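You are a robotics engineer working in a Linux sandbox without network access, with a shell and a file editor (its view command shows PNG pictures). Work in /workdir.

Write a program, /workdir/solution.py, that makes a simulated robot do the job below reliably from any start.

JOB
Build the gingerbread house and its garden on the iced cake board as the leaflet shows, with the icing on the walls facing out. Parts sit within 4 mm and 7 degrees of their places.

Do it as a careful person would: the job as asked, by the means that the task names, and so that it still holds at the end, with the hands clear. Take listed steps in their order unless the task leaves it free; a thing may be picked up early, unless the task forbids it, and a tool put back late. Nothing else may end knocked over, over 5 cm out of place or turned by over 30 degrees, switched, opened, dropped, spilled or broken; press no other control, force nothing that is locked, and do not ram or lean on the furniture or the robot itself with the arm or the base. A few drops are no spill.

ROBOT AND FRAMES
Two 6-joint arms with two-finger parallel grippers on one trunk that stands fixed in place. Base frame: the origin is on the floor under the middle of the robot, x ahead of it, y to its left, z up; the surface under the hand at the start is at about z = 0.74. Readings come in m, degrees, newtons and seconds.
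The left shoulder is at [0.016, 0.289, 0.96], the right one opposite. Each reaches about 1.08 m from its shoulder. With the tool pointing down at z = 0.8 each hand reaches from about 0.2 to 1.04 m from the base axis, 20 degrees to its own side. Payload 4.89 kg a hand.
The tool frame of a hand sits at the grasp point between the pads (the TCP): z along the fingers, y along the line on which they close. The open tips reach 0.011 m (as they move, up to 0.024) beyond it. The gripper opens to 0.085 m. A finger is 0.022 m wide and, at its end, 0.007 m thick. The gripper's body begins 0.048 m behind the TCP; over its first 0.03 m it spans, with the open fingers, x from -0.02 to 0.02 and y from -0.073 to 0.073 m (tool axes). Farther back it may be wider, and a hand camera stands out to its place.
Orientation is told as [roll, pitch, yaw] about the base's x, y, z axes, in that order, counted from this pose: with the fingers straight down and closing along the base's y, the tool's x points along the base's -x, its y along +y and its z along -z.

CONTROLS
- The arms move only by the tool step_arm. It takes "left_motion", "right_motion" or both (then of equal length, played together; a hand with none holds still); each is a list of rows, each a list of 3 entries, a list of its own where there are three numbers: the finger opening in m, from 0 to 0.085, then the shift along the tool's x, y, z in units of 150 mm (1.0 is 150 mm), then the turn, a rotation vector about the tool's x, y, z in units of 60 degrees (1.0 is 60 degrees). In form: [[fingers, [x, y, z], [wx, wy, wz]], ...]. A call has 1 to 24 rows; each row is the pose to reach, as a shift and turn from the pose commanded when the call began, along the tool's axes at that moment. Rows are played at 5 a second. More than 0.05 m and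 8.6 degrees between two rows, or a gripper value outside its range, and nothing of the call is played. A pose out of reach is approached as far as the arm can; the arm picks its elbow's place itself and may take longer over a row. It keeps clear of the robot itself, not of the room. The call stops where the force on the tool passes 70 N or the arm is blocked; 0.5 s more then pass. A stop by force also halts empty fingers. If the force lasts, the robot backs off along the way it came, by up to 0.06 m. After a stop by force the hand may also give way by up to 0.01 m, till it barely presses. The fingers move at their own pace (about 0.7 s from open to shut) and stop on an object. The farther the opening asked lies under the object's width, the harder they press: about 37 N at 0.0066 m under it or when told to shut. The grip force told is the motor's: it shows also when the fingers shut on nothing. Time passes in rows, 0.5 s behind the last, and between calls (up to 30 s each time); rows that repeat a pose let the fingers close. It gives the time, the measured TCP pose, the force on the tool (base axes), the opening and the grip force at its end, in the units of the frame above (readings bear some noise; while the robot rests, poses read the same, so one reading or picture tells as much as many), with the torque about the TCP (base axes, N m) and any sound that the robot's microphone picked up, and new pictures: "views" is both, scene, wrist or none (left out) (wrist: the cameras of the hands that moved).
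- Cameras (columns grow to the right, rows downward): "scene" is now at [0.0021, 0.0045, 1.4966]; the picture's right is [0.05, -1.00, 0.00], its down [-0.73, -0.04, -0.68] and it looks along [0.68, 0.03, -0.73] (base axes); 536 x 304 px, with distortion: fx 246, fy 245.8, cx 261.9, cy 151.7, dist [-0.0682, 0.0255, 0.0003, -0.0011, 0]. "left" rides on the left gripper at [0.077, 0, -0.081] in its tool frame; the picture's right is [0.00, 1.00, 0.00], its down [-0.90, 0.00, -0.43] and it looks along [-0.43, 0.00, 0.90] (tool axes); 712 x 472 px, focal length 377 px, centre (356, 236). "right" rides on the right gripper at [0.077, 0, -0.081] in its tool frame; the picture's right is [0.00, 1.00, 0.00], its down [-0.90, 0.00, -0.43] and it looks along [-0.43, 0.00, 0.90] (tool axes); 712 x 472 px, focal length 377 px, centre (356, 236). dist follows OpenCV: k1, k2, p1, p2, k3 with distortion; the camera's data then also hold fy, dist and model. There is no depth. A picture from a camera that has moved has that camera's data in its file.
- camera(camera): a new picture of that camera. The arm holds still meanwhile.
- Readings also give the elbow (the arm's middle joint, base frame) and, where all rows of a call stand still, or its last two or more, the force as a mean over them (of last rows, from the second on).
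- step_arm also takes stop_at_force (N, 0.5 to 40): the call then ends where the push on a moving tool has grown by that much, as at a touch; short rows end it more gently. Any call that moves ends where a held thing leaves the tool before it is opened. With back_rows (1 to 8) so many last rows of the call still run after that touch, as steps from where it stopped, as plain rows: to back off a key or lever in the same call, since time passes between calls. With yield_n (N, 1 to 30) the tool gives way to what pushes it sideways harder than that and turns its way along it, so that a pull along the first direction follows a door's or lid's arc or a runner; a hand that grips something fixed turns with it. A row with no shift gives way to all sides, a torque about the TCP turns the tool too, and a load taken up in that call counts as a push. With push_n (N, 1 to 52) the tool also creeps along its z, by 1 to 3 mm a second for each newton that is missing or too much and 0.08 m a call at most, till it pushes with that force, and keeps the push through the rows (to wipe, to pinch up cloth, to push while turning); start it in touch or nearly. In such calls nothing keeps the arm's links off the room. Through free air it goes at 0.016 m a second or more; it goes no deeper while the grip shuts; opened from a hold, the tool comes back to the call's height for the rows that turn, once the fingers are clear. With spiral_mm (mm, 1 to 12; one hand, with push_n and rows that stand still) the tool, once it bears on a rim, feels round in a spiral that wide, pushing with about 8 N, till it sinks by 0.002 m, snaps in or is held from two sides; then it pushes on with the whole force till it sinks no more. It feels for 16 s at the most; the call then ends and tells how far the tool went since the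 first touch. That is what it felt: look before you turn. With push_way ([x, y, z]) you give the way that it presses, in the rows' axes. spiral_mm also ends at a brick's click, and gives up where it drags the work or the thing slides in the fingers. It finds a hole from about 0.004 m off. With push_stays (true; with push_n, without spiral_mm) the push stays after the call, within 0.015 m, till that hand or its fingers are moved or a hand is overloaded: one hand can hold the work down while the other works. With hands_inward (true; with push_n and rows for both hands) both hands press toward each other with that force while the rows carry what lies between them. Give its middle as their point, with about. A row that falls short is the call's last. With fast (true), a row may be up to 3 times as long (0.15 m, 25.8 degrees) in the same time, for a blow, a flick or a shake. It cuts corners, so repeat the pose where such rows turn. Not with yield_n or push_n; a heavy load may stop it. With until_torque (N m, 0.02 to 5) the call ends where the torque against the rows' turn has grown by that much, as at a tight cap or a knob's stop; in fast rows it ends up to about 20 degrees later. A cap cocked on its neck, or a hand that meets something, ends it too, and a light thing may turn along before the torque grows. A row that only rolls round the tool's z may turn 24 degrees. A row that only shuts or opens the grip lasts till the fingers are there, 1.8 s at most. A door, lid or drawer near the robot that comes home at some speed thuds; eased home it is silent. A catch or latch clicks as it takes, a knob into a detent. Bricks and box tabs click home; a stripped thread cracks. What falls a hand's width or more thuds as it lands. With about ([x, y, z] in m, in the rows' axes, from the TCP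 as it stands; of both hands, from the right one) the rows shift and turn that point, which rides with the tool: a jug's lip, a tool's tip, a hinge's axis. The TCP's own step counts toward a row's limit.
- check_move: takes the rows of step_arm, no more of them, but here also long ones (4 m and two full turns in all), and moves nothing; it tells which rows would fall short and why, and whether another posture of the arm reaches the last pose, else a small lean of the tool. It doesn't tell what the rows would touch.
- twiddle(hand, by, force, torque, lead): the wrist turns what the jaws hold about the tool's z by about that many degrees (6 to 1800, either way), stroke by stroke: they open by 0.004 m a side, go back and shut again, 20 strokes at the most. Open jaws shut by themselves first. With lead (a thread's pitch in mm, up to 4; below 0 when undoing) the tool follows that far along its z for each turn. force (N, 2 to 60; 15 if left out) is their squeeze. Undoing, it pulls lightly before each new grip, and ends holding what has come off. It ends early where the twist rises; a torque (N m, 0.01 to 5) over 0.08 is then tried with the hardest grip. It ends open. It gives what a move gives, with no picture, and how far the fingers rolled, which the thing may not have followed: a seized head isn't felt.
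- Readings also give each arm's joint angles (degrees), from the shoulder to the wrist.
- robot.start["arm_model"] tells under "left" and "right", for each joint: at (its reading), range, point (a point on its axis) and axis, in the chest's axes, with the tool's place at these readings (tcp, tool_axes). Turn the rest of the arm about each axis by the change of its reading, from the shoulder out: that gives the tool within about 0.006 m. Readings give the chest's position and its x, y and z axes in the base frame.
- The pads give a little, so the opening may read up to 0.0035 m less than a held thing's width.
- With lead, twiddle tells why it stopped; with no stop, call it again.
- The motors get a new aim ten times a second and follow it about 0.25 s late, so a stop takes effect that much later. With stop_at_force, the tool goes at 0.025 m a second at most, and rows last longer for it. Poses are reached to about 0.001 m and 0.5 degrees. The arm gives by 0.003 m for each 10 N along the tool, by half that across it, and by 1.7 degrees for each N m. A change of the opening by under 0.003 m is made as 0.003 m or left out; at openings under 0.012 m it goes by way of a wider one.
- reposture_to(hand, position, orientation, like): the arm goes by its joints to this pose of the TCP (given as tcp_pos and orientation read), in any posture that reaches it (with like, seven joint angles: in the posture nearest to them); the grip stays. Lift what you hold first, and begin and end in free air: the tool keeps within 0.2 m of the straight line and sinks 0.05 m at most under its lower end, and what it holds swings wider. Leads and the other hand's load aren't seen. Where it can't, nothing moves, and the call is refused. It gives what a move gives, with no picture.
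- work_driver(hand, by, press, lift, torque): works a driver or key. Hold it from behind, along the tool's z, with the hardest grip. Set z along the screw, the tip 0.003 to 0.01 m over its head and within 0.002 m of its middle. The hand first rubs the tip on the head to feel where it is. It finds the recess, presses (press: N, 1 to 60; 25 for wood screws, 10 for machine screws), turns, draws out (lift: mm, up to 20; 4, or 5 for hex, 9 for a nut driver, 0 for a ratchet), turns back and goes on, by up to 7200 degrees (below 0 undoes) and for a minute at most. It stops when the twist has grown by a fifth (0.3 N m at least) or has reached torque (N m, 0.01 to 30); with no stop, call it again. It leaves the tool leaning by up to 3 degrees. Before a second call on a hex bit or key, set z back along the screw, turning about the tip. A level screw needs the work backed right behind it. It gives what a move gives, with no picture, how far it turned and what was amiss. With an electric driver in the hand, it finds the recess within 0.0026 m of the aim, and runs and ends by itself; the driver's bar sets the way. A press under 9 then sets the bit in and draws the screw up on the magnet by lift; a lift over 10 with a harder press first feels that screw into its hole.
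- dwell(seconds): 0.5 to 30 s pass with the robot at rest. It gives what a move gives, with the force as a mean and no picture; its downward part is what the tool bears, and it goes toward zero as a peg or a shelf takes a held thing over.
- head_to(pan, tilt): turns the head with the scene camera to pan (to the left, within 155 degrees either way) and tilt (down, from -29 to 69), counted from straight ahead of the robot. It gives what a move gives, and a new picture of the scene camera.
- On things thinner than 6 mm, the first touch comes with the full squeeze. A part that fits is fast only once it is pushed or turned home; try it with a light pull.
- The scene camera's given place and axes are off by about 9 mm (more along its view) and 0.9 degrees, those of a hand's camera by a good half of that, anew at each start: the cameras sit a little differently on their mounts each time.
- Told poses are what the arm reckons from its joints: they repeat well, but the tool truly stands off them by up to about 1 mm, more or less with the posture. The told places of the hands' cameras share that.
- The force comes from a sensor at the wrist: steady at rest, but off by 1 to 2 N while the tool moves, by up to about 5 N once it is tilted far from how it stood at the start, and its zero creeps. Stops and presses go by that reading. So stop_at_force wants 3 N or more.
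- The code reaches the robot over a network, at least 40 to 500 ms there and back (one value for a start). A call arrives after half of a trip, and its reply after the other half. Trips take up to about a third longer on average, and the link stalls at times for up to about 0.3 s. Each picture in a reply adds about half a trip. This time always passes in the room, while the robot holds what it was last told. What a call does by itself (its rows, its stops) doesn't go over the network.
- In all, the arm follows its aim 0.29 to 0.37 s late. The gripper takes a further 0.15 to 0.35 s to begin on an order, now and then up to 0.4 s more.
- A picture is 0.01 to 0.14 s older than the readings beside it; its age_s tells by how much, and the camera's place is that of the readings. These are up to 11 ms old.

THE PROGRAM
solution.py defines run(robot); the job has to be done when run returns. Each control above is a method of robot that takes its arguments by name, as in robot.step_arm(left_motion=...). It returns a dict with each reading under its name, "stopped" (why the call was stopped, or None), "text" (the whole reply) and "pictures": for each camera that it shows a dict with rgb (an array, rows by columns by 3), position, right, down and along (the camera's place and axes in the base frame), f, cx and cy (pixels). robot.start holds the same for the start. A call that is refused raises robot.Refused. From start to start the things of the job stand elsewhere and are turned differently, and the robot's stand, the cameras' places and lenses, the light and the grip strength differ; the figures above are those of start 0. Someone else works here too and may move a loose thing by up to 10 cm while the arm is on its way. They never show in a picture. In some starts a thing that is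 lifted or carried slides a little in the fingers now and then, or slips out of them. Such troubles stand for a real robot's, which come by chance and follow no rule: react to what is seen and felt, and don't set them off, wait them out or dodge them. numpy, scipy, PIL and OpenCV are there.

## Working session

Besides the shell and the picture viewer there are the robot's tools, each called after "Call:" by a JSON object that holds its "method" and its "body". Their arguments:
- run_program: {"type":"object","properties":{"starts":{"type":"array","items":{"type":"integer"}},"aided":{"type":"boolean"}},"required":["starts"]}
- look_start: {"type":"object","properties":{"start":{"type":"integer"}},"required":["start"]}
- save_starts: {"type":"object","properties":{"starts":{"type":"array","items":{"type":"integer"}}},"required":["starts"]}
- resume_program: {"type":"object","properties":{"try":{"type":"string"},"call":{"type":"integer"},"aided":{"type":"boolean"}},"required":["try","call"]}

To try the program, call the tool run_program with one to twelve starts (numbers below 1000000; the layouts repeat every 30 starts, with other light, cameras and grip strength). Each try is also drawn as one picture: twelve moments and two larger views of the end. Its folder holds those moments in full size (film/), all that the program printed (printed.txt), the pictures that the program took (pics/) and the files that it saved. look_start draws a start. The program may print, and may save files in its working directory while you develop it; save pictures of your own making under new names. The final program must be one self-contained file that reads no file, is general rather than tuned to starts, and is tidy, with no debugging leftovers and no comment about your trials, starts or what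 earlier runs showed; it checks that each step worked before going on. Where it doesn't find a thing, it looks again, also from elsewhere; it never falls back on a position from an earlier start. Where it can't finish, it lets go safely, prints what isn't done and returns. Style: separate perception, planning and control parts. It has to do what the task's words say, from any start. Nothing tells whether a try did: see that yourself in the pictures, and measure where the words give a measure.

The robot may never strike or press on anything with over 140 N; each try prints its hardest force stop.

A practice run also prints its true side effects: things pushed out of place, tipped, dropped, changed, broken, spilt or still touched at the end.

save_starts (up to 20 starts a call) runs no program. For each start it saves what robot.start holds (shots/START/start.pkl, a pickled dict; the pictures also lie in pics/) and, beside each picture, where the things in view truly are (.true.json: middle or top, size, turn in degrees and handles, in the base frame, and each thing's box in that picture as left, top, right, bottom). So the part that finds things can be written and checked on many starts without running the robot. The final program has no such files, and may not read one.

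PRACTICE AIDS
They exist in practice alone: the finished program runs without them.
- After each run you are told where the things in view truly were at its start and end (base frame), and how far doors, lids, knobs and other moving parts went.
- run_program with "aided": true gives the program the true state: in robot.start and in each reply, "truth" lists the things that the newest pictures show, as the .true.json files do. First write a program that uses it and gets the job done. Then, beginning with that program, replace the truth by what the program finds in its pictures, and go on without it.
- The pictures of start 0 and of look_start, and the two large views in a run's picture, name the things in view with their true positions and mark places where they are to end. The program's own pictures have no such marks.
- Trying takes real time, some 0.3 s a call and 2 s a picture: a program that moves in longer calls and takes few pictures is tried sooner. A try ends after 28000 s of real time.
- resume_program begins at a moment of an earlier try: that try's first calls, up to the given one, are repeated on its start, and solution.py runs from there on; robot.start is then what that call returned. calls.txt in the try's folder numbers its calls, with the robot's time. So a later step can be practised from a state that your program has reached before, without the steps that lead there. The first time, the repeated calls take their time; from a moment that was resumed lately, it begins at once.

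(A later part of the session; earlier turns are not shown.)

View /workdir/v/a.png

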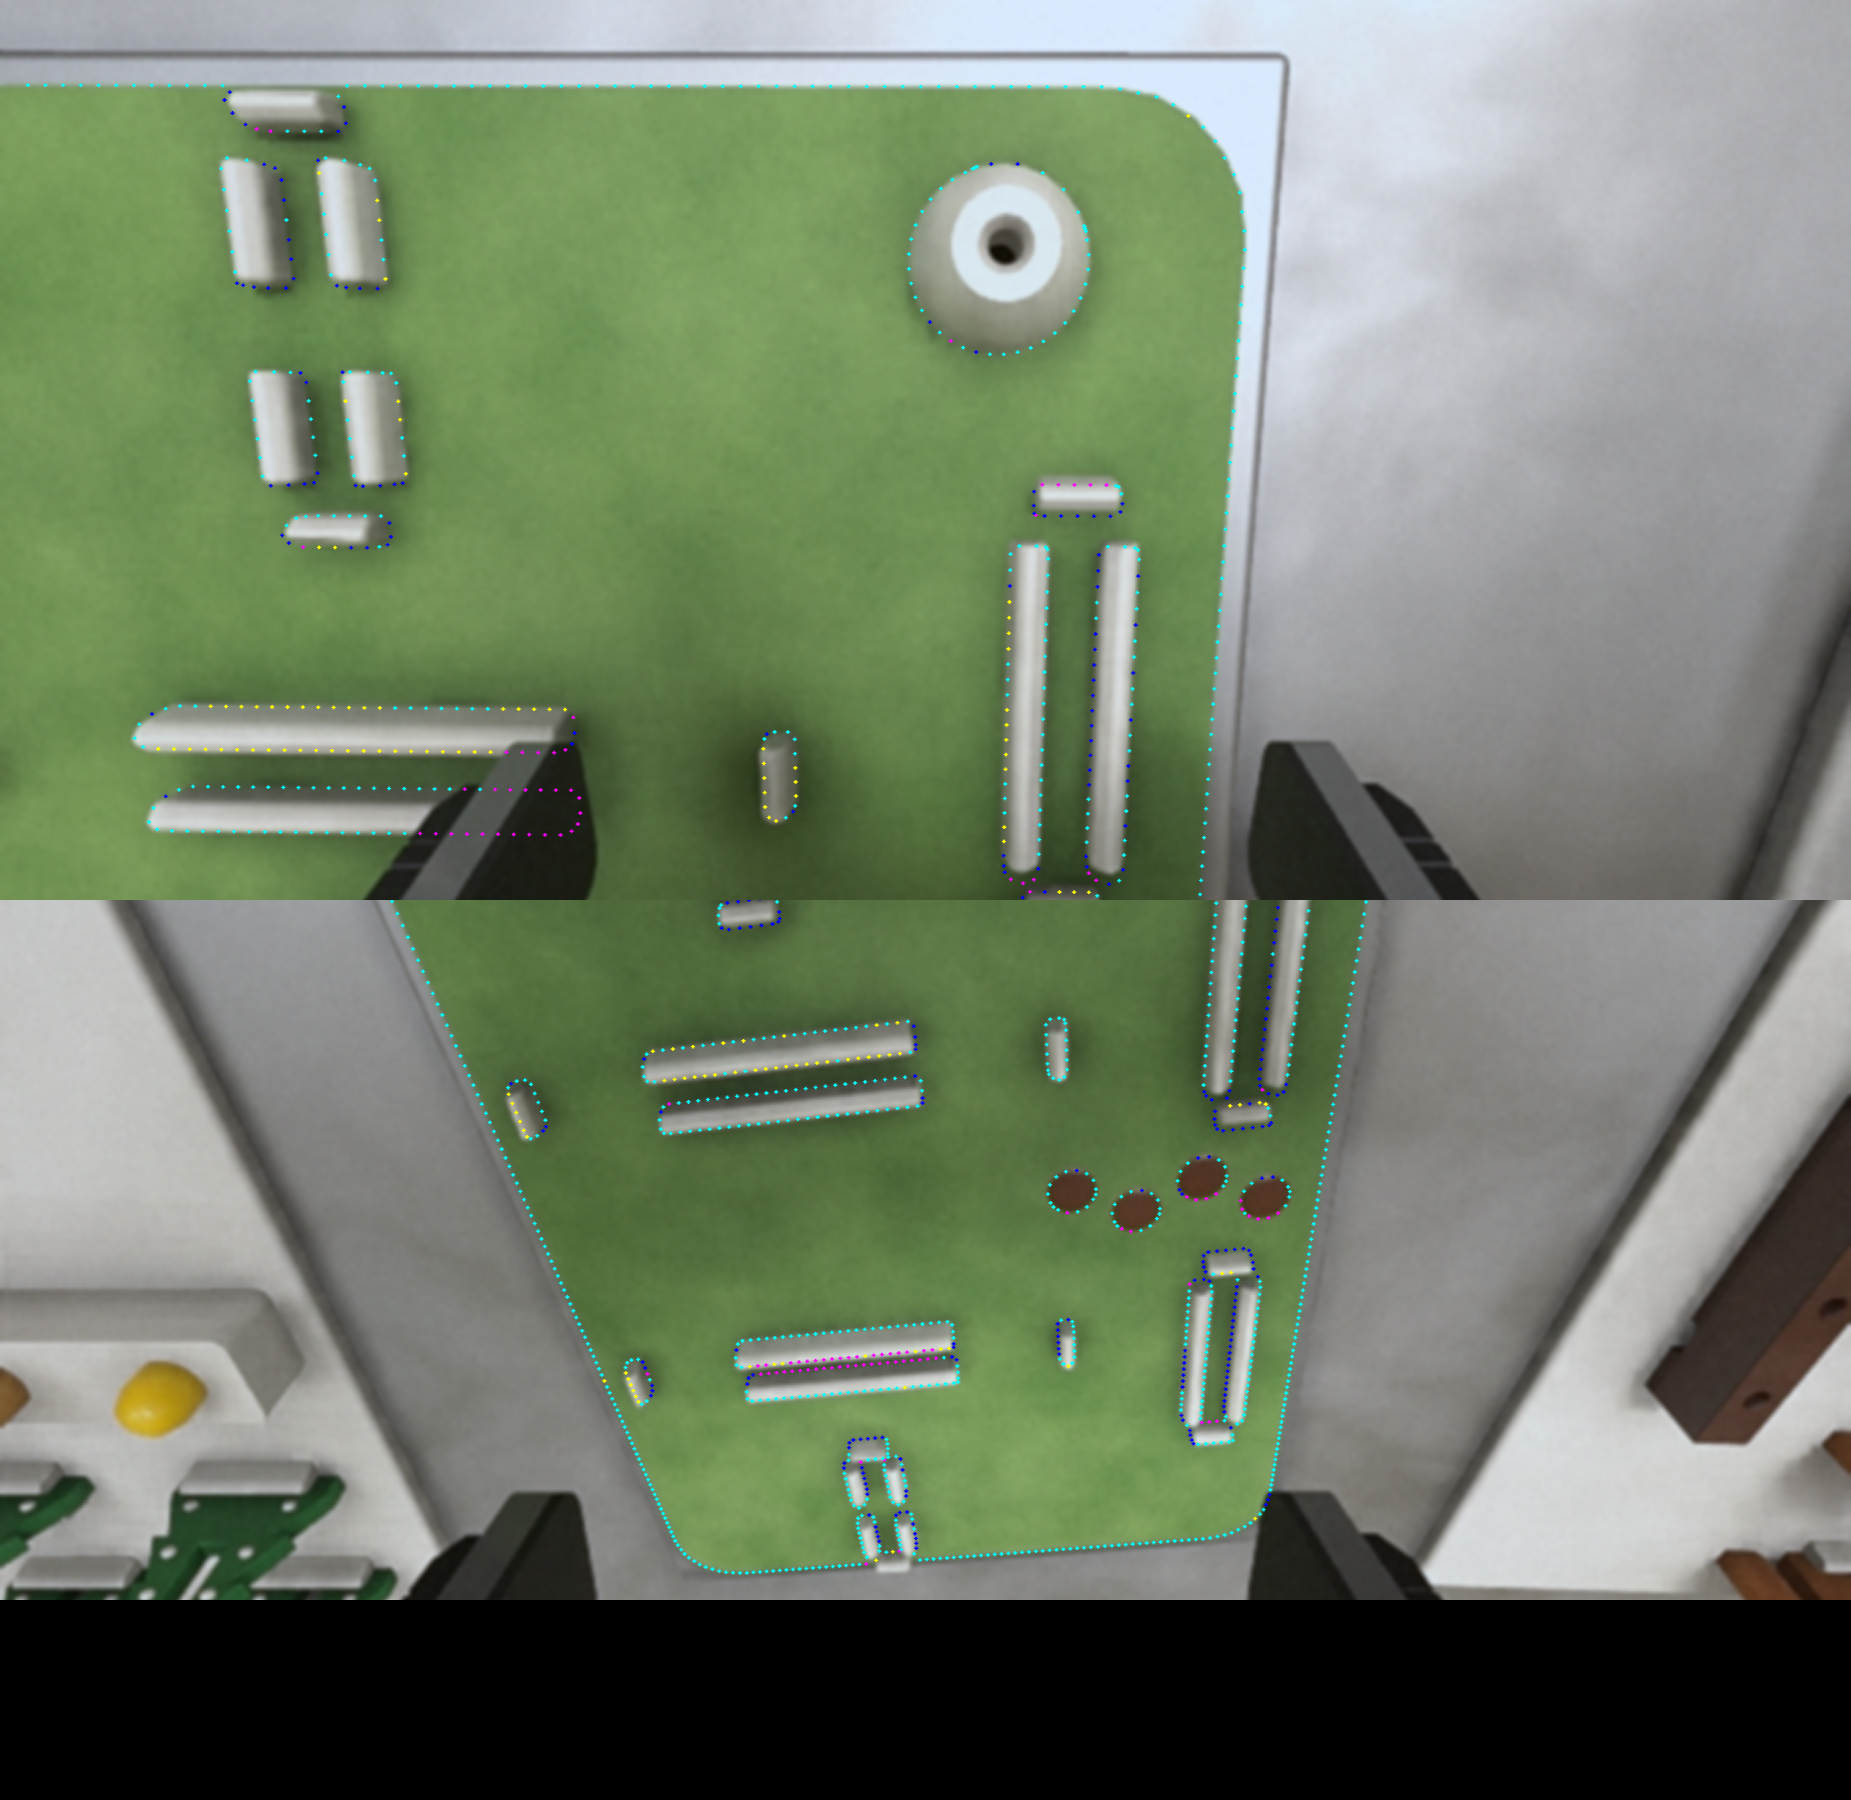

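```bash
cd /workdir; ls; ls src dev runs; wc -l src/* dev/*.py; cat src/10_geometry.py
```

```text
dev
pics
runs
shots
solution.py
src
start0
v
dev:
base.py
cal0.pkl
cal1.pkl
kit_tmp.py
lib.py
mont.py
ortho0.py
q.py
r2.py
r3.py
rect.py
sh.py
shp.py
t1.py

runs:
003_start1
004_start0
005_start0
006_start0
007_start0
008_start0
009_start1
009_start2
009_start3
009_start4

src:
10_geometry.py
20_kit.py
30_vision.py
  187 src/10_geometry.py
   63 src/20_kit.py
  245 src/30_vision.py
   33 dev/base.py
   14 dev/kit_tmp.py
   19 dev/lib.py
   15 dev/mont.py
   44 dev/ortho0.py
   17 dev/q.py
    9 dev/r2.py
   11 dev/r3.py
   34 dev/rect.py
   17 dev/sh.py
   18 dev/shp.py
   15 dev/t1.py
  741 total
"""Builds the gingerbread house and its garden with two arms.

The kit is known as a set of solid models. The hand cameras are calibrated on the cake
board, and each part is found by fitting its outline to the pictures. One hand carries a
part to just over its place while the other looks on; the part is lined up by what both
cameras see, lowered under a force guard, and checked before and after it is let go.

Sections: geometry, the kit, perception, planning, control, the job.
Poses are 4 x 4 matrices in metres; the kit's own measures are written in millimetres.
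"""
import itertools
from dataclasses import dataclass, field

import cv2
import numpy as np
from scipy import ndimage
from scipy.spatial import ConvexHull, cKDTree
from scipy.spatial.transform import Rotation

MM = 0.001
X, Y, Z = np.eye(3)


# ======================================================================================
# Geometry
# ======================================================================================

def pose(position=(0, 0, 0), rotation=None):
    result = np.eye(4)
    result[:3, 3] = position
    if rotation is not None:
        result[:3, :3] = rotation
    return result


def shift(x=0.0, y=0.0, z=0.0):
    """A translation given in millimetres."""
    return pose(np.array([x, y, z]) * MM)


def spin(vector):
    return Rotation.from_rotvec(vector).as_matrix()


def turn(axis, degrees):
    return pose(rotation=spin(np.radians(degrees) * axis))


def inverse(frame):
    rotation = frame[:3, :3].T
    return pose(-rotation @ frame[:3, 3], rotation)


def apply(frame, points):
    return points @ frame[:3, :3].T + frame[:3, 3]


def unit(vector):
    return vector / (np.linalg.norm(vector, axis=-1, keepdims=True) + 1e-12)


def turn_vector(rotation):
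    return Rotation.from_matrix(rotation).as_rotvec()


def swing(a, b):
    """The shortest rotation that takes direction a to direction b."""
    axis = np.cross(a, b)
    angle = np.arctan2(np.linalg.norm(axis), a @ b)
    if np.linalg.norm(axis) < 1e-9:
        axis = np.cross(a, X if abs(a[0]) < 0.9 else Y)
    return spin(unit(axis) * angle)


def gap(a, b):
    """Distance (m) and angle (degrees) between two poses."""
    cosine = np.clip((np.trace(a[:3, :3].T @ b[:3, :3]) - 1) / 2, -1, 1)
    return np.linalg.norm(a[:3, 3] - b[:3, 3]), np.degrees(np.arccos(cosine))


def wrap(degrees):
    return (degrees + 180) % 360 - 180


def bearing(degrees):
    return np.array([np.cos(np.radians(degrees)), np.sin(np.radians(degrees)), 0.0])


def crossings(points, a, b):
    """For the even-odd rule: does a ray to the right of each point cross each edge a-b?"""
    u, v = points[:, :1], points[:, 1:]
    slope = (b[:, 0] - a[:, 0]) / (b[:, 1] - a[:, 1] + 1e-12)
    return ((a[:, 1] > v) != (b[:, 1] > v)) & (u < a[:, 0] + (v - a[:, 1]) * slope)


class Solid:
    """A polyhedron of one colour. A face is a list of loops, anticlockwise from outside."""

    def __init__(self, vertices, faces, colour):
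        self.vertices = np.asarray(vertices, float) * MM
        self.colour = colour
        edges = [(a, b, number) for number, loops in enumerate(faces) for loop in loops
                 for a, b in zip(loop, loop[1:] + loop[:1])]
        self.tail, self.head, self.face = np.array(edges).T
        owner = {(a, b): number for a, b, number in edges}
        self.neighbour = np.array([owner[b, a] for a, b, _ in edges])
        self.first = np.searchsorted(self.face, np.arange(len(faces)))
        areas = np.cross(self.vertices[self.tail], self.vertices[self.head])
        self.normal = unit(np.add.reduceat(areas, self.first))
        self.anchor = self.vertices[self.tail[self.first]]

    def edge_samples(self, spacing):
        """Rows of point, direction, the normals on both sides and a weight."""
        rows = []
        for edge in np.flatnonzero(self.tail < self.head):
            a, b = self.vertices[self.tail[edge]], self.vertices[self.head[edge]]
            length = np.linalg.norm(b - a)
            count = max(1, round(length / spacing))
            rest = [*(b - a) / length, *self.normal[self.face[edge]],
                    *self.normal[self.neighbour[edge]], length / count / spacing]
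            rows += [[*(a + (b - a) * (k + 0.5) / count), *rest] for k in range(count)]
        return np.array(rows)

    def face_samples(self, spacing):
        """Rows of point and normal, spread over the surface."""
        rows = []
        for number, normal in enumerate(self.normal):
            axes, own = swing(Z, normal), self.face == number
            a, b = self.vertices[self.tail[own]] @ axes, self.vertices[self.head[own]] @ axes
            ticks = [np.linspace(low, high, 2 * max(1, round((high - low) / spacing)) + 1)[1::2]
                     for low, high in zip(a.min(0), a.max(0))]
            grid = np.stack(np.meshgrid(*ticks), -1).reshape(-1, 3)
            grid = grid[crossings(grid[:, :2], a, b).sum(1) % 2 == 1] @ axes.T
            rows.append(np.hstack([grid, np.tile(normal, (len(grid), 1))]))
        return np.vstack(rows)


def loft(layers, colour, frame=np.eye(4)):
    """A solid through layers (height, loops) whose loops match point for point."""
    vertices = np.array([(x, y, z) for z, loops in layers for loop in loops for x, y in loop])
    ends = np.cumsum([0] + [len(loop) for loop in layers[0][1]])
    rings, size = [list(range(a, b)) for a, b in zip(ends, ends[1:])], int(ends[-1])
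    top = size * (len(layers) - 1)
    faces = [[ring[::-1] for ring in rings], [[i + top for i in ring] for ring in rings]]
    faces += [[[a + k, b + k, b + k + size, a + k + size]] for k in range(0, top, size)
              for ring in rings for a, b in zip(ring, ring[1:] + ring[:1])]
    return Solid(apply(frame, vertices * MM) / MM, faces, colour)


def prism(loops, low, high, colour, frame=np.eye(4)):
    return loft([(low, loops), (high, loops)], colour, frame)


def circle(radius, sides=20):
    return [radius * bearing(360 * k / sides)[:2] for k in range(sides)]


def rectangle(x0, x1, y0, y1):
    return [(x0, y0), (x1, y0), (x1, y1), (x0, y1)]


def lathe(profile, colour, frame=np.eye(4), sides=20):
    return loft([(z, [circle(radius, sides)]) for radius, z in profile], colour, frame)


def block(low, high, colour):
    return prism([rectangle(low[0], high[0], low[1], high[1])], low[2], high[2], colour)


class Shape:
    """Solids that move together, with samples of their edges and surfaces."""

    def __init__(self, solids):
        self.solids = solids
        edges = [solid.edge_samples(2.5 * MM) for solid in solids]
        self.edges = np.vstack(edges)
        self.edge_colour = np.repeat([s.colour for s in solids], [len(e) for e in edges])
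        faces = [solid.face_samples(3 * MM) for solid in solids]
        self.faces = np.vstack(faces)
        self.face_colour = np.repeat([s.colour for s in solids], [len(f) for f in faces])
        vertices = np.vstack([solid.vertices for solid in solids])
        self.corners = vertices[ConvexHull(vertices).vertices]
        self.middle = self.faces[:, :3].mean(0)
        points = np.vstack([self.corners, self.edges[:, :3], self.faces[:, :3]])
        self.cloud = points[np.unique(np.round(points / (3 * MM)), axis=0, return_index=True)[1]]
```

```bash
cd /workdir; cat src/20_kit.py; cat src/30_vision.py
```

```text
# ======================================================================================
# The kit, and the places that the leaflet gives its parts
# ======================================================================================

(WHITE, LAWN, GINGER, CHOCOLATE, FIR, GREEN, RED, YELLOW, AMBER, STICK, BLACK) = range(11)

HOUSE_Y = 28        # the middle of the house on the board; the garden gate is toward -y
HALF_SPAN = 45      # from there to each wall
ROOF_SLOPE = 40
ROOF_APEX = 106
TRAY_HEIGHT = 10 * MM
STAND_HEIGHT = 32.5 * MM
BOARD_HEIGHT = 8 * MM
UPRIGHT = turn(X, 90)


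def mirrored(half):
    return half + [(-x, z) for x, z in reversed(half) if x > 0]


def biscuit(half_outline, colour):
    """A standing biscuit: x along it, y through it, z up from its foot."""
    return Shape([prism([mirrored(half_outline)], -3.5, 3.5, colour, UPRIGHT)])


def on_slope(along, out):
    """The point of a gable that lies so far down its slope from the apex, and so far out."""
    cosine, sine, _ = bearing(ROOF_SLOPE)
    return along * cosine + out * sine, ROOF_APEX - along * sine + out * cosine


def gable_shape(doorway):
    slot = [(39.2, 0), (40.7, 2.5), (40.7, 31.5), (49.3, 31.5), (49.3, 2.5), (50.8, 0)]
    tab = [on_slope(*p) for p in ((57, 0), (57, 9), (55, 12), (45, 12), (43, 9), (43, 0))]
    notch = [(9.6, 98), (8.8, 96), (8.8, 90.5)]
    return biscuit(doorway + slot + [(62, 0), (62, 54)] + tab + notch, GINGER)


def board_shape():
    """The cake board; z is counted from its lawn."""
    def rail(x, y, angle, length, width, height):
        half = [(width / 2, 0), (width / 2, height - 2.5), (width / 2 - 1.6, height)]
        frame = shift(x, y) @ turn(Z, angle) @ UPRIGHT
        return prism([mirrored(half)], -length / 2, length / 2, WHITE, frame)

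    corners = [(125, 85), (-125, 85), (-125, -85), (125, -85)]
    lawn = [np.array(c) + 20 * bearing(90 * k + a)[:2]
            for k, c in enumerate(corners) for a in np.linspace(0, 90, 5)]
    solids = [prism([lawn], -0.2, 0, LAWN),
              lathe([(13, 0), (11.3, 9), (7, 16)], WHITE, shift(122, -70))]
    solids += [lathe([(6.5, 0), (6.3, 0.6)], CHOCOLATE, shift(4 * (-1) ** k, -40 - 17 * k), 14)
               for k in range(4)]
    for side, way in itertools.product((-1, 1), repeat=2):
        solids += [rail(side * HALF_SPAN + way * 6.8, HOUSE_Y, 0, 64, 5.2, 8),
                   rail(side * HALF_SPAN, HOUSE_Y + way * 65, 90, 12, 4.2, 7),
                   rail(side * 55, -82 + way * 6.7, 90, 52, 5.2, 7),
                   rail(side * 55 + way * 33.2, -82, 0, 12, 4.2, 7),
                   rail(side * 112 + way * 29.2, HOUSE_Y, 0, 12, 4.2, 7),
                   rail(side * 98, HOUSE_Y + way * 6.7, 90, 16, 5.2, 7),
                   rail(side * 126, HOUSE_Y + way * 6.7, 90, 16, 5.2, 7)]
    return Shape(solids)


# ======================================================================================
# Perception
# ======================================================================================

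# Ranges of redness (R-G)/(R+G), yellowness (G-B)/(G+B) and brightness for each colour.
COLOUR_RANGES = {
    WHITE: ((-0.06, 0.07), (-0.10, 0.13), (0.28, 9)),
    LAWN: ((-0.24, -0.035), (0.17, 0.62), (0.16, 9)),
    GINGER: ((0.16, 0.46), (0.16, 0.70), (0.10, 9)),
    CHOCOLATE: ((0.07, 0.36), (-0.05, 0.17), (0.07, 0.85)),
    FIR: ((-0.80, -0.17), (0.08, 0.55), (0.07, 9)),
    GREEN: ((-0.90, -0.24), (0.10, 0.65), (0.10, 9)),
    RED: ((0.38, 0.95), (-0.15, 0.30), (0.18, 9)),
    YELLOW: ((0.02, 0.27), (0.46, 1.10), (0.25, 9)),
    AMBER: ((0.10, 0.31), (0.21, 0.65), (0.20, 9)),
    STICK: ((-0.06, 0.11), (-0.05, 0.24), (0.25, 9)),
    BLACK: ((-0.12, 0.07), (-0.15, 0.15), (-1, 0.30)),
}
COLOUR_SOFTNESS = (0.04, 0.05, 0.05)


@dataclass(eq=False)
class Body:
    shape: Shape
    pose: np.ndarray

    def cloud(self):
        return apply(self.pose, self.shape.cloud)

    def middle(self):
        return apply(self.pose, self.shape.middle)


def camera_pose(picture):
    u, _, v = np.linalg.svd(np.array([picture["right"], picture["down"], picture["along"]]).T)
    return pose(picture["position"], u @ v)


def neutral_colour(picture):
    """How the grey table looks to a camera."""
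    pixels = np.asarray(picture["rgb"], float)[::4, ::4].reshape(-1, 3)
    grey = (np.ptp(pixels, axis=1) < 0.25 * pixels.max(1)) & (pixels.max(1) < 250)
    grey &= pixels.mean(1) > 0.55 * np.percentile(pixels.mean(1), 85)
    return np.median(pixels[grey], axis=0) if grey.sum() > 200 else np.full(3, 170.0)


class View:
    """A picture with the pose of its camera and the hands that may hide things in it."""

    def __init__(self, picture, correction, neutral, hands=()):
        self.pose = camera_pose(picture) @ correction
        self.focal = picture["f"]
        self.centre = np.array([picture["cx"], picture["cy"]]) - 0.5
        self.hands = list(hands)
        rgb = (np.asarray(picture["rgb"]) / neutral).astype(np.float32)
        self.rgb = cv2.GaussianBlur(rgb, (0, 0), 0.7)
        self.size = np.array(rgb.shape[1::-1])
        self.masks = {}

    def mask(self, colour):
        """How much each pixel is of this colour, from 0 to 1."""
        if colour not in self.masks:
            r, g, b = cv2.split(self.rgb)
            features = (r - g) / (r + g + 0.08), (g - b) / (g + b + 0.08), np.maximum(r, g)
            result = 1
            for value, (low, high), soft in zip(features, COLOUR_RANGES[colour], COLOUR_SOFTNESS):
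                result = result * np.clip(np.minimum(value - low, high - value) / soft + 0.5, 0, 1)
            self.masks[colour] = result
        return self.masks[colour]

    def project(self, points):
        local = apply(inverse(self.pose), points)
        return local[..., :2] / np.maximum(local[..., 2:], MM) * self.focal + self.centre

    def shows(self, pixels, margin=0):
        return np.all((pixels >= margin) & (pixels <= self.size - 1 - margin), axis=-1)

    def rays(self, pixels):
        local = np.column_stack([(pixels - self.centre) / self.focal, np.ones(len(pixels))])
        return local @ self.pose[:3, :3].T

    def cast(self, bodies, pixels):
        """Which of the bodies (its index, else -1) and which colour each pixel should show."""
        depth = np.full(len(pixels), np.inf)
        owner, colour = np.full(len(pixels), -1), np.full(len(pixels), WHITE)
        rays, (u, v) = self.rays(pixels), np.ascontiguousarray(pixels.T)
        for index, body in enumerate([*bodies, *self.hands]):
            to_camera = inverse(self.pose) @ body.pose
            eye = inverse(to_camera)[:3, 3]
            for solid in body.shape.solids:
                local = apply(to_camera, solid.vertices)
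                flat = local[:, :2] / np.maximum(local[:, 2:], MM) * self.focal + self.centre
                (u0, v0), (u1, v1) = flat.min(0), flat.max(0)
                near = np.flatnonzero((u > u0) & (u < u1) & (v > v0) & (v < v1))
                if not len(near):
                    continue
                crossed = crossings(pixels[near], flat[solid.tail], flat[solid.head])
                hit = np.logical_xor.reduceat(crossed, solid.first, axis=1)
                height = np.sum((solid.anchor - eye) * solid.normal, axis=1)
                reach = height / np.minimum(rays[near] @ body.pose[:3, :3] @ solid.normal.T, -1e-9)
                reach = np.where(hit & (height < 0), reach, np.inf).min(1)
                closer = reach < np.minimum(depth[near], 3)
                near = near[closer]
                depth[near], owner[near], colour[near] = reach[closer], index, solid.colour
        return owner, colour


def sample(image, pixels):
    """Bilinear values of an image at a two-dimensional array of pixel positions."""
    return cv2.remap(image, pixels.astype(np.float32), None, cv2.INTER_LINEAR,
                     borderMode=cv2.BORDER_REPLICATE)


class Outline:
    """The points at which a body should stand out from what lies behind it in a view."""

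    def __init__(self, view, body, scene):
        self.view, self.body = view, body
        edges = body.shape.edges
        to_eye = apply(inverse(body.pose), view.pose[:3, 3]) - edges[:, :3]
        left, right = (np.sum(to_eye * edges[:, k:k + 3], axis=1) > 0 for k in (6, 9))
        pixels = view.project(apply(body.pose, edges[:, :3]))
        keep = (left != right) & view.shows(pixels, 4)
        edges, pixels, colour = edges[keep], pixels[keep], body.shape.edge_colour[keep]
        forward = edges[:, 3:6] * np.where(left[keep], MM, -MM)[:, None]
        along = view.project(apply(body.pose, edges[:, :3] + forward)) - pixels
        outward = unit(along)[:, ::-1] * (-1, 1)
        probes = pixels + np.array([-2.5, -0.3, 0.3, 2.5])[:, None, None] * outward
        owner, seen = (a.reshape(4, -1) for a in view.cast(scene, probes.reshape(-1, 2)))
        keep = ((owner[1] == scene.index(body)) & np.all(seen[:2] == colour, axis=0)
                & np.all((seen[2:] != colour) & (seen[2:] != BLACK), axis=0))
        self.points, self.outward, self.colour = edges[keep, :3], outward[keep], colour[keep]
        self.behind = seen[3, keep]
        self.weight = np.minimum(1, edges[keep, 12] * np.linalg.norm(along[keep], axis=1) * 0.7)
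        self.found = np.zeros(len(self.points), bool)
        self.target = pixels[keep]

    def pixels(self):
        return self.view.project(apply(self.body.pose, self.points))

    def match(self, reach):
        """Looks for the colour step within so many pixels across each point."""
        if not len(self.points):
            return
        steps = np.arange(-reach - 4, reach + 4.25, 0.5)
        pixels = self.pixels()
        line = pixels[:, None] + steps[:, None] * self.outward[:, None]
        sideways = self.outward[:, None, ::-1] * (1, -1)
        rgb = sum(sample(self.view.rgb, line + k * sideways) for k in (-1, 0, 1)) / 3
        own = np.zeros(line.shape[:2], np.float32)
        for colour in np.unique(self.colour):
            own[self.colour == colour] = sample(self.view.mask(colour), line[self.colour == colour])
        own = ndimage.uniform_filter1d(own, 7, axis=1)
        dark = ndimage.uniform_filter1d(sample(self.view.mask(BLACK), line), 7, axis=1)
        slope = np.linalg.norm(rgb[:, 8:-6] - rgb[:, 6:-8], axis=2)
        before, here, after = slope[:, :-2], slope[:, 1:-1], slope[:, 2:]
        contrast = own[:, 3:-13] - own[:, 13:-3]
        valid = (here >= before) & (here > after) & (contrast > 0.3) & (dark[:, 13:-3] < 0.6)
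        offsets = steps[8:-8]
        merit = valid * contrast * here / (here + 0.08) * np.exp(-0.5 * (offsets / reach) ** 2)
        best = np.arange(len(merit)), merit.argmax(1)
        bend = np.minimum(before[best] - 2 * here[best] + after[best], -1e-6)
        offset = offsets[best[1]] + np.clip(0.25 * (before[best] - after[best]) / bend, -0.5, 0.5)
        self.found = merit[best] > 0.05
        self.target = pixels + offset[:, None] * self.outward

    def errors(self):
        return np.sum((self.target - self.pixels()) * self.outward, axis=1)

    def gradients(self):
        """The points in the base frame, and the pixels that each moves outward per metre."""
        points = apply(self.body.pose, self.points)
        local = apply(inverse(self.view.pose), points)
        inward = -np.sum(self.outward * local[:, :2], axis=1) / local[:, 2]
        gradient = np.column_stack([self.outward, inward]) * self.view.focal / local[:, 2:]
        return points, gradient @ self.view.pose[:3, :3].T


class Freedom:
    """Six unknowns of a fit. They move each group (frame, members) along that frame's axes."""

    def __init__(self, millimetres, degrees, *groups):
        self.spread = np.r_[np.ones(3) * millimetres * MM, np.radians(np.ones(3) * degrees)]
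        self.groups = [(frame.copy(), members) for frame, members in groups]
        self.value = np.zeros(6)

    def columns(self, outline, points, gradient):
        result = np.zeros((len(points), 6))
        for frame, members in self.groups:
            sign = (outline.body in members) - (outline.view in members)
            if sign:
                moment = np.cross(points - frame[:3, 3], gradient)
                result += sign * np.hstack([gradient @ frame[:3, :3], moment @ frame[:3, :3]])
        return result * self.spread

    def advance(self, step):
        self.value += step
        motion = step * self.spread
        for frame, members in self.groups:
            change = frame @ pose(motion[:3], spin(motion[3:])) @ inverse(frame)
            for member in members:
                member.pose = change @ member.pose


def own_freedom(thing, millimetres, degrees):
    return Freedom(millimetres, degrees, (thing.pose, [thing]))


def level_freedom(point, members, millimetres, degrees):
    """A freedom along the base's axes, turning about a point."""
    return Freedom(millimetres, degrees, (pose(point), members))


def fit(views, bodies, scene, freedoms, reaches=(10, 5, 3, 2)):
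    """Moves bodies and cameras within their freedoms till the outlines lie on the pictures."""
    for reach in reaches:
        outlines = [Outline(view, body, scene) for view in views for body in bodies]
        for outline in outlines:
            outline.match(reach)
        for scale in (0.6 * reach, 0.35 * reach, 0.25 * reach):
            normal = np.eye(6 * len(freedoms))
            pull = -np.concatenate([freedom.value for freedom in freedoms])
            for outline in outlines:
                if outline.found.any():
                    errors, (points, gradient) = outline.errors(), outline.gradients()
                    weight = outline.found * outline.weight / (1 + (errors / scale) ** 2) ** 2
                    rows = np.hstack([f.columns(outline, points, gradient) for f in freedoms])
                    weighted = rows.T * weight / max(1.0, 0.3 * reach) ** 2
                    normal += weighted @ rows
                    pull += weighted @ errors
            for freedom, step in zip(freedoms, np.linalg.solve(normal, pull).reshape(-1, 6)):
                freedom.advance(step)


def agreement(views, body, scene):
    """The share of a body's expected outline that the pictures bear out."""
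    good, total = 0.0, 3.0
    for view in views:
        outline = Outline(view, body, scene)
        outline.match(3)
        good += outline.weight @ (outline.found & (np.abs(outline.errors()) < 1.5))
        total += outline.weight.sum()
    return good / total
```

```bash
cd /workdir; cat dev/kit_tmp.py; cat dev/lib.py; cat dev/t1.py; cat dev/base.py; cat dev/shp.py
```

```text
TREE_SIDE = [(26, 0), (26, 9), (17.5, 26), (21.5, 26), (13, 44), (16.3, 44)]
SH = dict(
 wall=biscuit([(62, 0), (62, 62), (50.8, 62), (49.3, 59.5), (49.3, 30.5), (40.7, 30.5), (40.7, 59.5), (39.2, 62)], GINGER),
 door=gable_shape([(7, 39), (13, 30), (13, 0)]), window=gable_shape([]),
 ridge=Shape([prism([mirrored([(40.6, 0), (40.6, 4.5), (49.4, 4.5), (49.4, 0), (66, 0), (66, 26)])], -8, 8, CHOCOLATE, UPRIGHT)]),
 roof=Shape([prism([rectangle(-68, 68, -48.6, 36.4), rectangle(40.2, 49.8, -8.3, 8.3)[::-1], rectangle(-49.8, -40.2, -8.3, 8.3)[::-1]], 0, 6, GINGER),
             lathe([(11, 6), (10.8, 17), (8, 22)], RED)]),
 low=biscuit(TREE_SIDE + [(8.7, 60), (5.8, 60), (4.3, 57.5), (4.3, 29.5)], FIR),
 tall=biscuit([(4.3, 30.5), (4.3, 2.5), (5.8, 0)] + TREE_SIDE + [(0.5, 78)], FIR),
 fence=biscuit([(30, 0), (30, 29), (24, 36), (18, 29), (12, 36), (6, 29), (0, 36)], GINGER),
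 chim=Shape([lathe([(9, 0), (9, 30)], AMBER), lathe([(10.5, 30), (10.5, 33), (7.5, 36)], WHITE), lathe([(0.6, -10), (1.8, -7), (1.8, 0)], STICK, sides=12)]),
 lolli=Shape([lathe([(16, -4), (16, 4)], AMBER, shift(z=66) @ UPRIGHT, 28), lathe([(0.8, 0), (2, 3), (2, 50)], STICK, sides=12)]))
for n,c in (('red',RED),('green',GREEN),('yellow',YELLOW)):
    SH[n]=Shape([lathe([(8.5, 0), (8.3, 10), (7, 14), (4.5, 17), (1.5, 18)], c), lathe([(0.6, -10), (1.8, -7), (1.8, 0)], STICK, sides=12)])
import glob,pickle,time
for f in sorted(glob.glob('/workdir/src/*.py')): exec(compile(open(f).read(),f,'exec'))
np.set_printoptions(precision=2,suppress=True,linewidth=160)
def draw(view,bodies,scene,sc=2,crop=None,reach=3):
    im=cv2.resize(np.clip(view.rgb[:,:,::-1]*170,0,255).astype(np.uint8),None,fx=sc,fy=sc,interpolation=cv2.INTER_CUBIC)
    for b in bodies:
        o=Outline(view,b,scene); o.match(reach); e=o.errors()
        for p,f,r in zip(o.pixels(),o.found,e):
            c=(255,0,255) if not f else (255,255,0) if abs(r)<0.7 else (0,255,255) if r>0 else (255,0,0)
            cv2.circle(im,tuple(np.round(((p+.5)*sc-.5)*16).astype(int)),20,c,-1,cv2.LINE_AA,4)
    if crop is not None:
        c,w,h=crop; c=np.clip(view.project(c),[w/2,h/2],view.size-[w/2,h/2]); x,y=((c-[w/2,h/2])*sc).astype(int); im=im[y:y+int(h*sc),x:x+int(w*sc)]
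    return im
def pack(ims,cols):
    H=max(i.shape[0] for i in ims);W=max(i.shape[1] for i in ims)
    ims=[cv2.copyMakeBorder(i,0,H-i.shape[0],0,W-i.shape[1],0) for i in ims]
    while len(ims)%cols: ims.append(np.zeros_like(ims[0]))
    return np.vstack([np.hstack(ims[i:i+cols]) for i in range(0,len(ims),cols)])
def six(T): return np.r_[T[:3,3]*1000,np.degrees(turn_vector(T[:3,:3]))]
exec(open('dev/lib.py').read()); exec(open('dev/kit_tmp.py').read())
st=pickle.load(open('shots/0/start.pkl','rb')); N={h:neutral_colour(st['pictures'][h]) for h in ('left','right')}; print(N)
def load(f,C=None):
    h,p=list(pickle.load(open(f,'rb'))['pictures'].items())[0]; v=View(p,np.eye(4) if C is None else C[h],N[h]); v.h=h; v.told=camera_pose(p); return v
t=time.time(); board=Body(board_shape(),pose([.66,.03,.748])@turn(Z,-172)); print('shape',time.time()-t,len(board.shape.edges))
V=[load(f'runs/005_start0/b{h}{k}.pkl') for h,n in (('L',15),('R',9)) for k in range(n)]
M={h:Body(None,np.eye(4)) for h in N}
fr=[own_freedom(board,(20,20,3),(0.1,0.1,5))]+[Freedom(5,0.6,(np.eye(4),[M[h]]),*[(v.pose,[v]) for v in V if v.h==h]) for h in N]
t=time.time(); fit(V,[board],[board],fr,(24,12,6)); 
fv=[own_freedom(v,0.5,0.06) for v in V]
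fit(V,[board],[board],fr+fv,(4,2,2)); print(time.time()-t)
print(six(board.pose),[six(M[h].pose) for h in M])
print(np.array([np.r_[f.value*[.5,.5,.5,.06,.06,.06],agreement([v],board,[board])] for f,v in zip(fv,V)])[::2])
pickle.dump({'left':M['left'].pose,'right':M['right'].pose,'board':board.pose,'views':[v.pose for v in V]},open('dev/cal1.pkl','wb'))
cv2.imwrite('v/a.png',pack([draw(V[k],[board],[board],2.6)[:900,:] for k in (9,)]+[draw(V[1],[board],[board],2.6)[150:850,:]],1))
import numpy as np, cv2, pickle
from scipy.spatial.transform import Rotation as Rot
R0=np.diag([-1.,1,-1])
def ori(r,p,y): return Rot.from_euler('xyz',[r,p,y],degrees=True).as_matrix()@R0
CAM=np.array([0.077,0,-0.081])
class Arm:
    def __init__(s,robot,h):
        s.r=robot; s.h=h; s.sync(robot.start); s.open=0.085
    def sync(s,d):
        s.p=np.array(d[s.h+'_tcp_pos']); s.R=ori(*d[s.h+'_orientation'])
    def move(s,p=None,R=None,op=None,step=0.04,hold=0,**kw):
        p=s.p if p is None else np.array(p,float); R=s.R if R is None else R
        if op is not None: s.open=op
        w=Rot.from_matrix(s.R.T@R).as_rotvec(); d=p-s.p
        n=int(max(1,np.ceil(np.linalg.norm(d)/step),np.ceil(np.degrees(np.linalg.norm(w))/8)))
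        if n>20:
            s.move(s.p+d/2,s.R@Rot.from_rotvec(w/2).as_matrix(),step=step)
            return s.move(p,R,step=step,hold=hold,**kw)
        rows=[[s.open,list(s.R.T@d*min(k,n)/n/0.15),list(np.degrees(w)*min(k,n)/n/60)] for k in range(1,n+1+hold)]
        o=s.r.step_arm(**{s.h+'_motion':rows},**kw)
        s.p,s.R=p,R
        if o['stopped']: print('STOP',o['stopped']); s.sync(o)
        elif np.linalg.norm(np.array(o[s.h+'_tcp_pos'])-p)>0.003: print('SHORT',p,o[s.h+'_tcp_pos'],o['text'][:300]); s.sync(o)
        return o
    def look(s,cam,R,name):
        o=s.move(np.array(cam)-R@CAM,R,hold=2,views='wrist')
        print(name,np.round(s.p,4),o[s.h+'_tcp_pos'],o[s.h+'_orientation'],o[s.h+'_joint angles'])
        pickle.dump(o,open(name+'.pkl','wb'))
        return o
ALONG=np.array([-0.4305,0,0.9026])
def view(A,target,dist,yaw,pitch,name,roll=0):
    R=ori(roll,pitch,yaw)
    return A.look(np.array(target)-R@ALONG*dist,R,name)
import sys,pickle,cv2,numpy as np
# usage: shp.py out scale cols pkl[:cam][@crop] ...
out,sc,cols=sys.argv[1],float(sys.argv[2]),int(sys.argv[3])
ims=[]
for f in sys.argv[4:]:
    crop=None;cam=None
    if '@' in f: f,c=f.split('@'); crop=list(map(int,c.split(',')))
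    if ':' in f: f,cam=f.split(':')
    ps=pickle.load(open(f,'rb'))['pictures']
    im=(ps[cam] if cam else list(ps.values())[0])['rgb'][:,:,::-1]
    if crop: im=im[crop[1]:crop[3],crop[0]:crop[2]]
    im=cv2.resize(im,None,fx=sc,fy=sc,interpolation=cv2.INTER_CUBIC if sc>=1 else cv2.INTER_AREA)
    cv2.putText(im,f.split('/')[-1][:-4],(3,14),0,0.5,(0,0,255),1)
    ims.append(im)
H=max(i.shape[0] for i in ims);W=max(i.shape[1] for i in ims)
ims=[cv2.copyMakeBorder(i,0,H-i.shape[0],0,W-i.shape[1],0) for i in ims]
while len(ims)%cols: ims.append(np.zeros_like(ims[0]))
cv2.imwrite(out,np.vstack([np.hstack(ims[i:i+cols]) for i in range(0,len(ims),cols)]))
```

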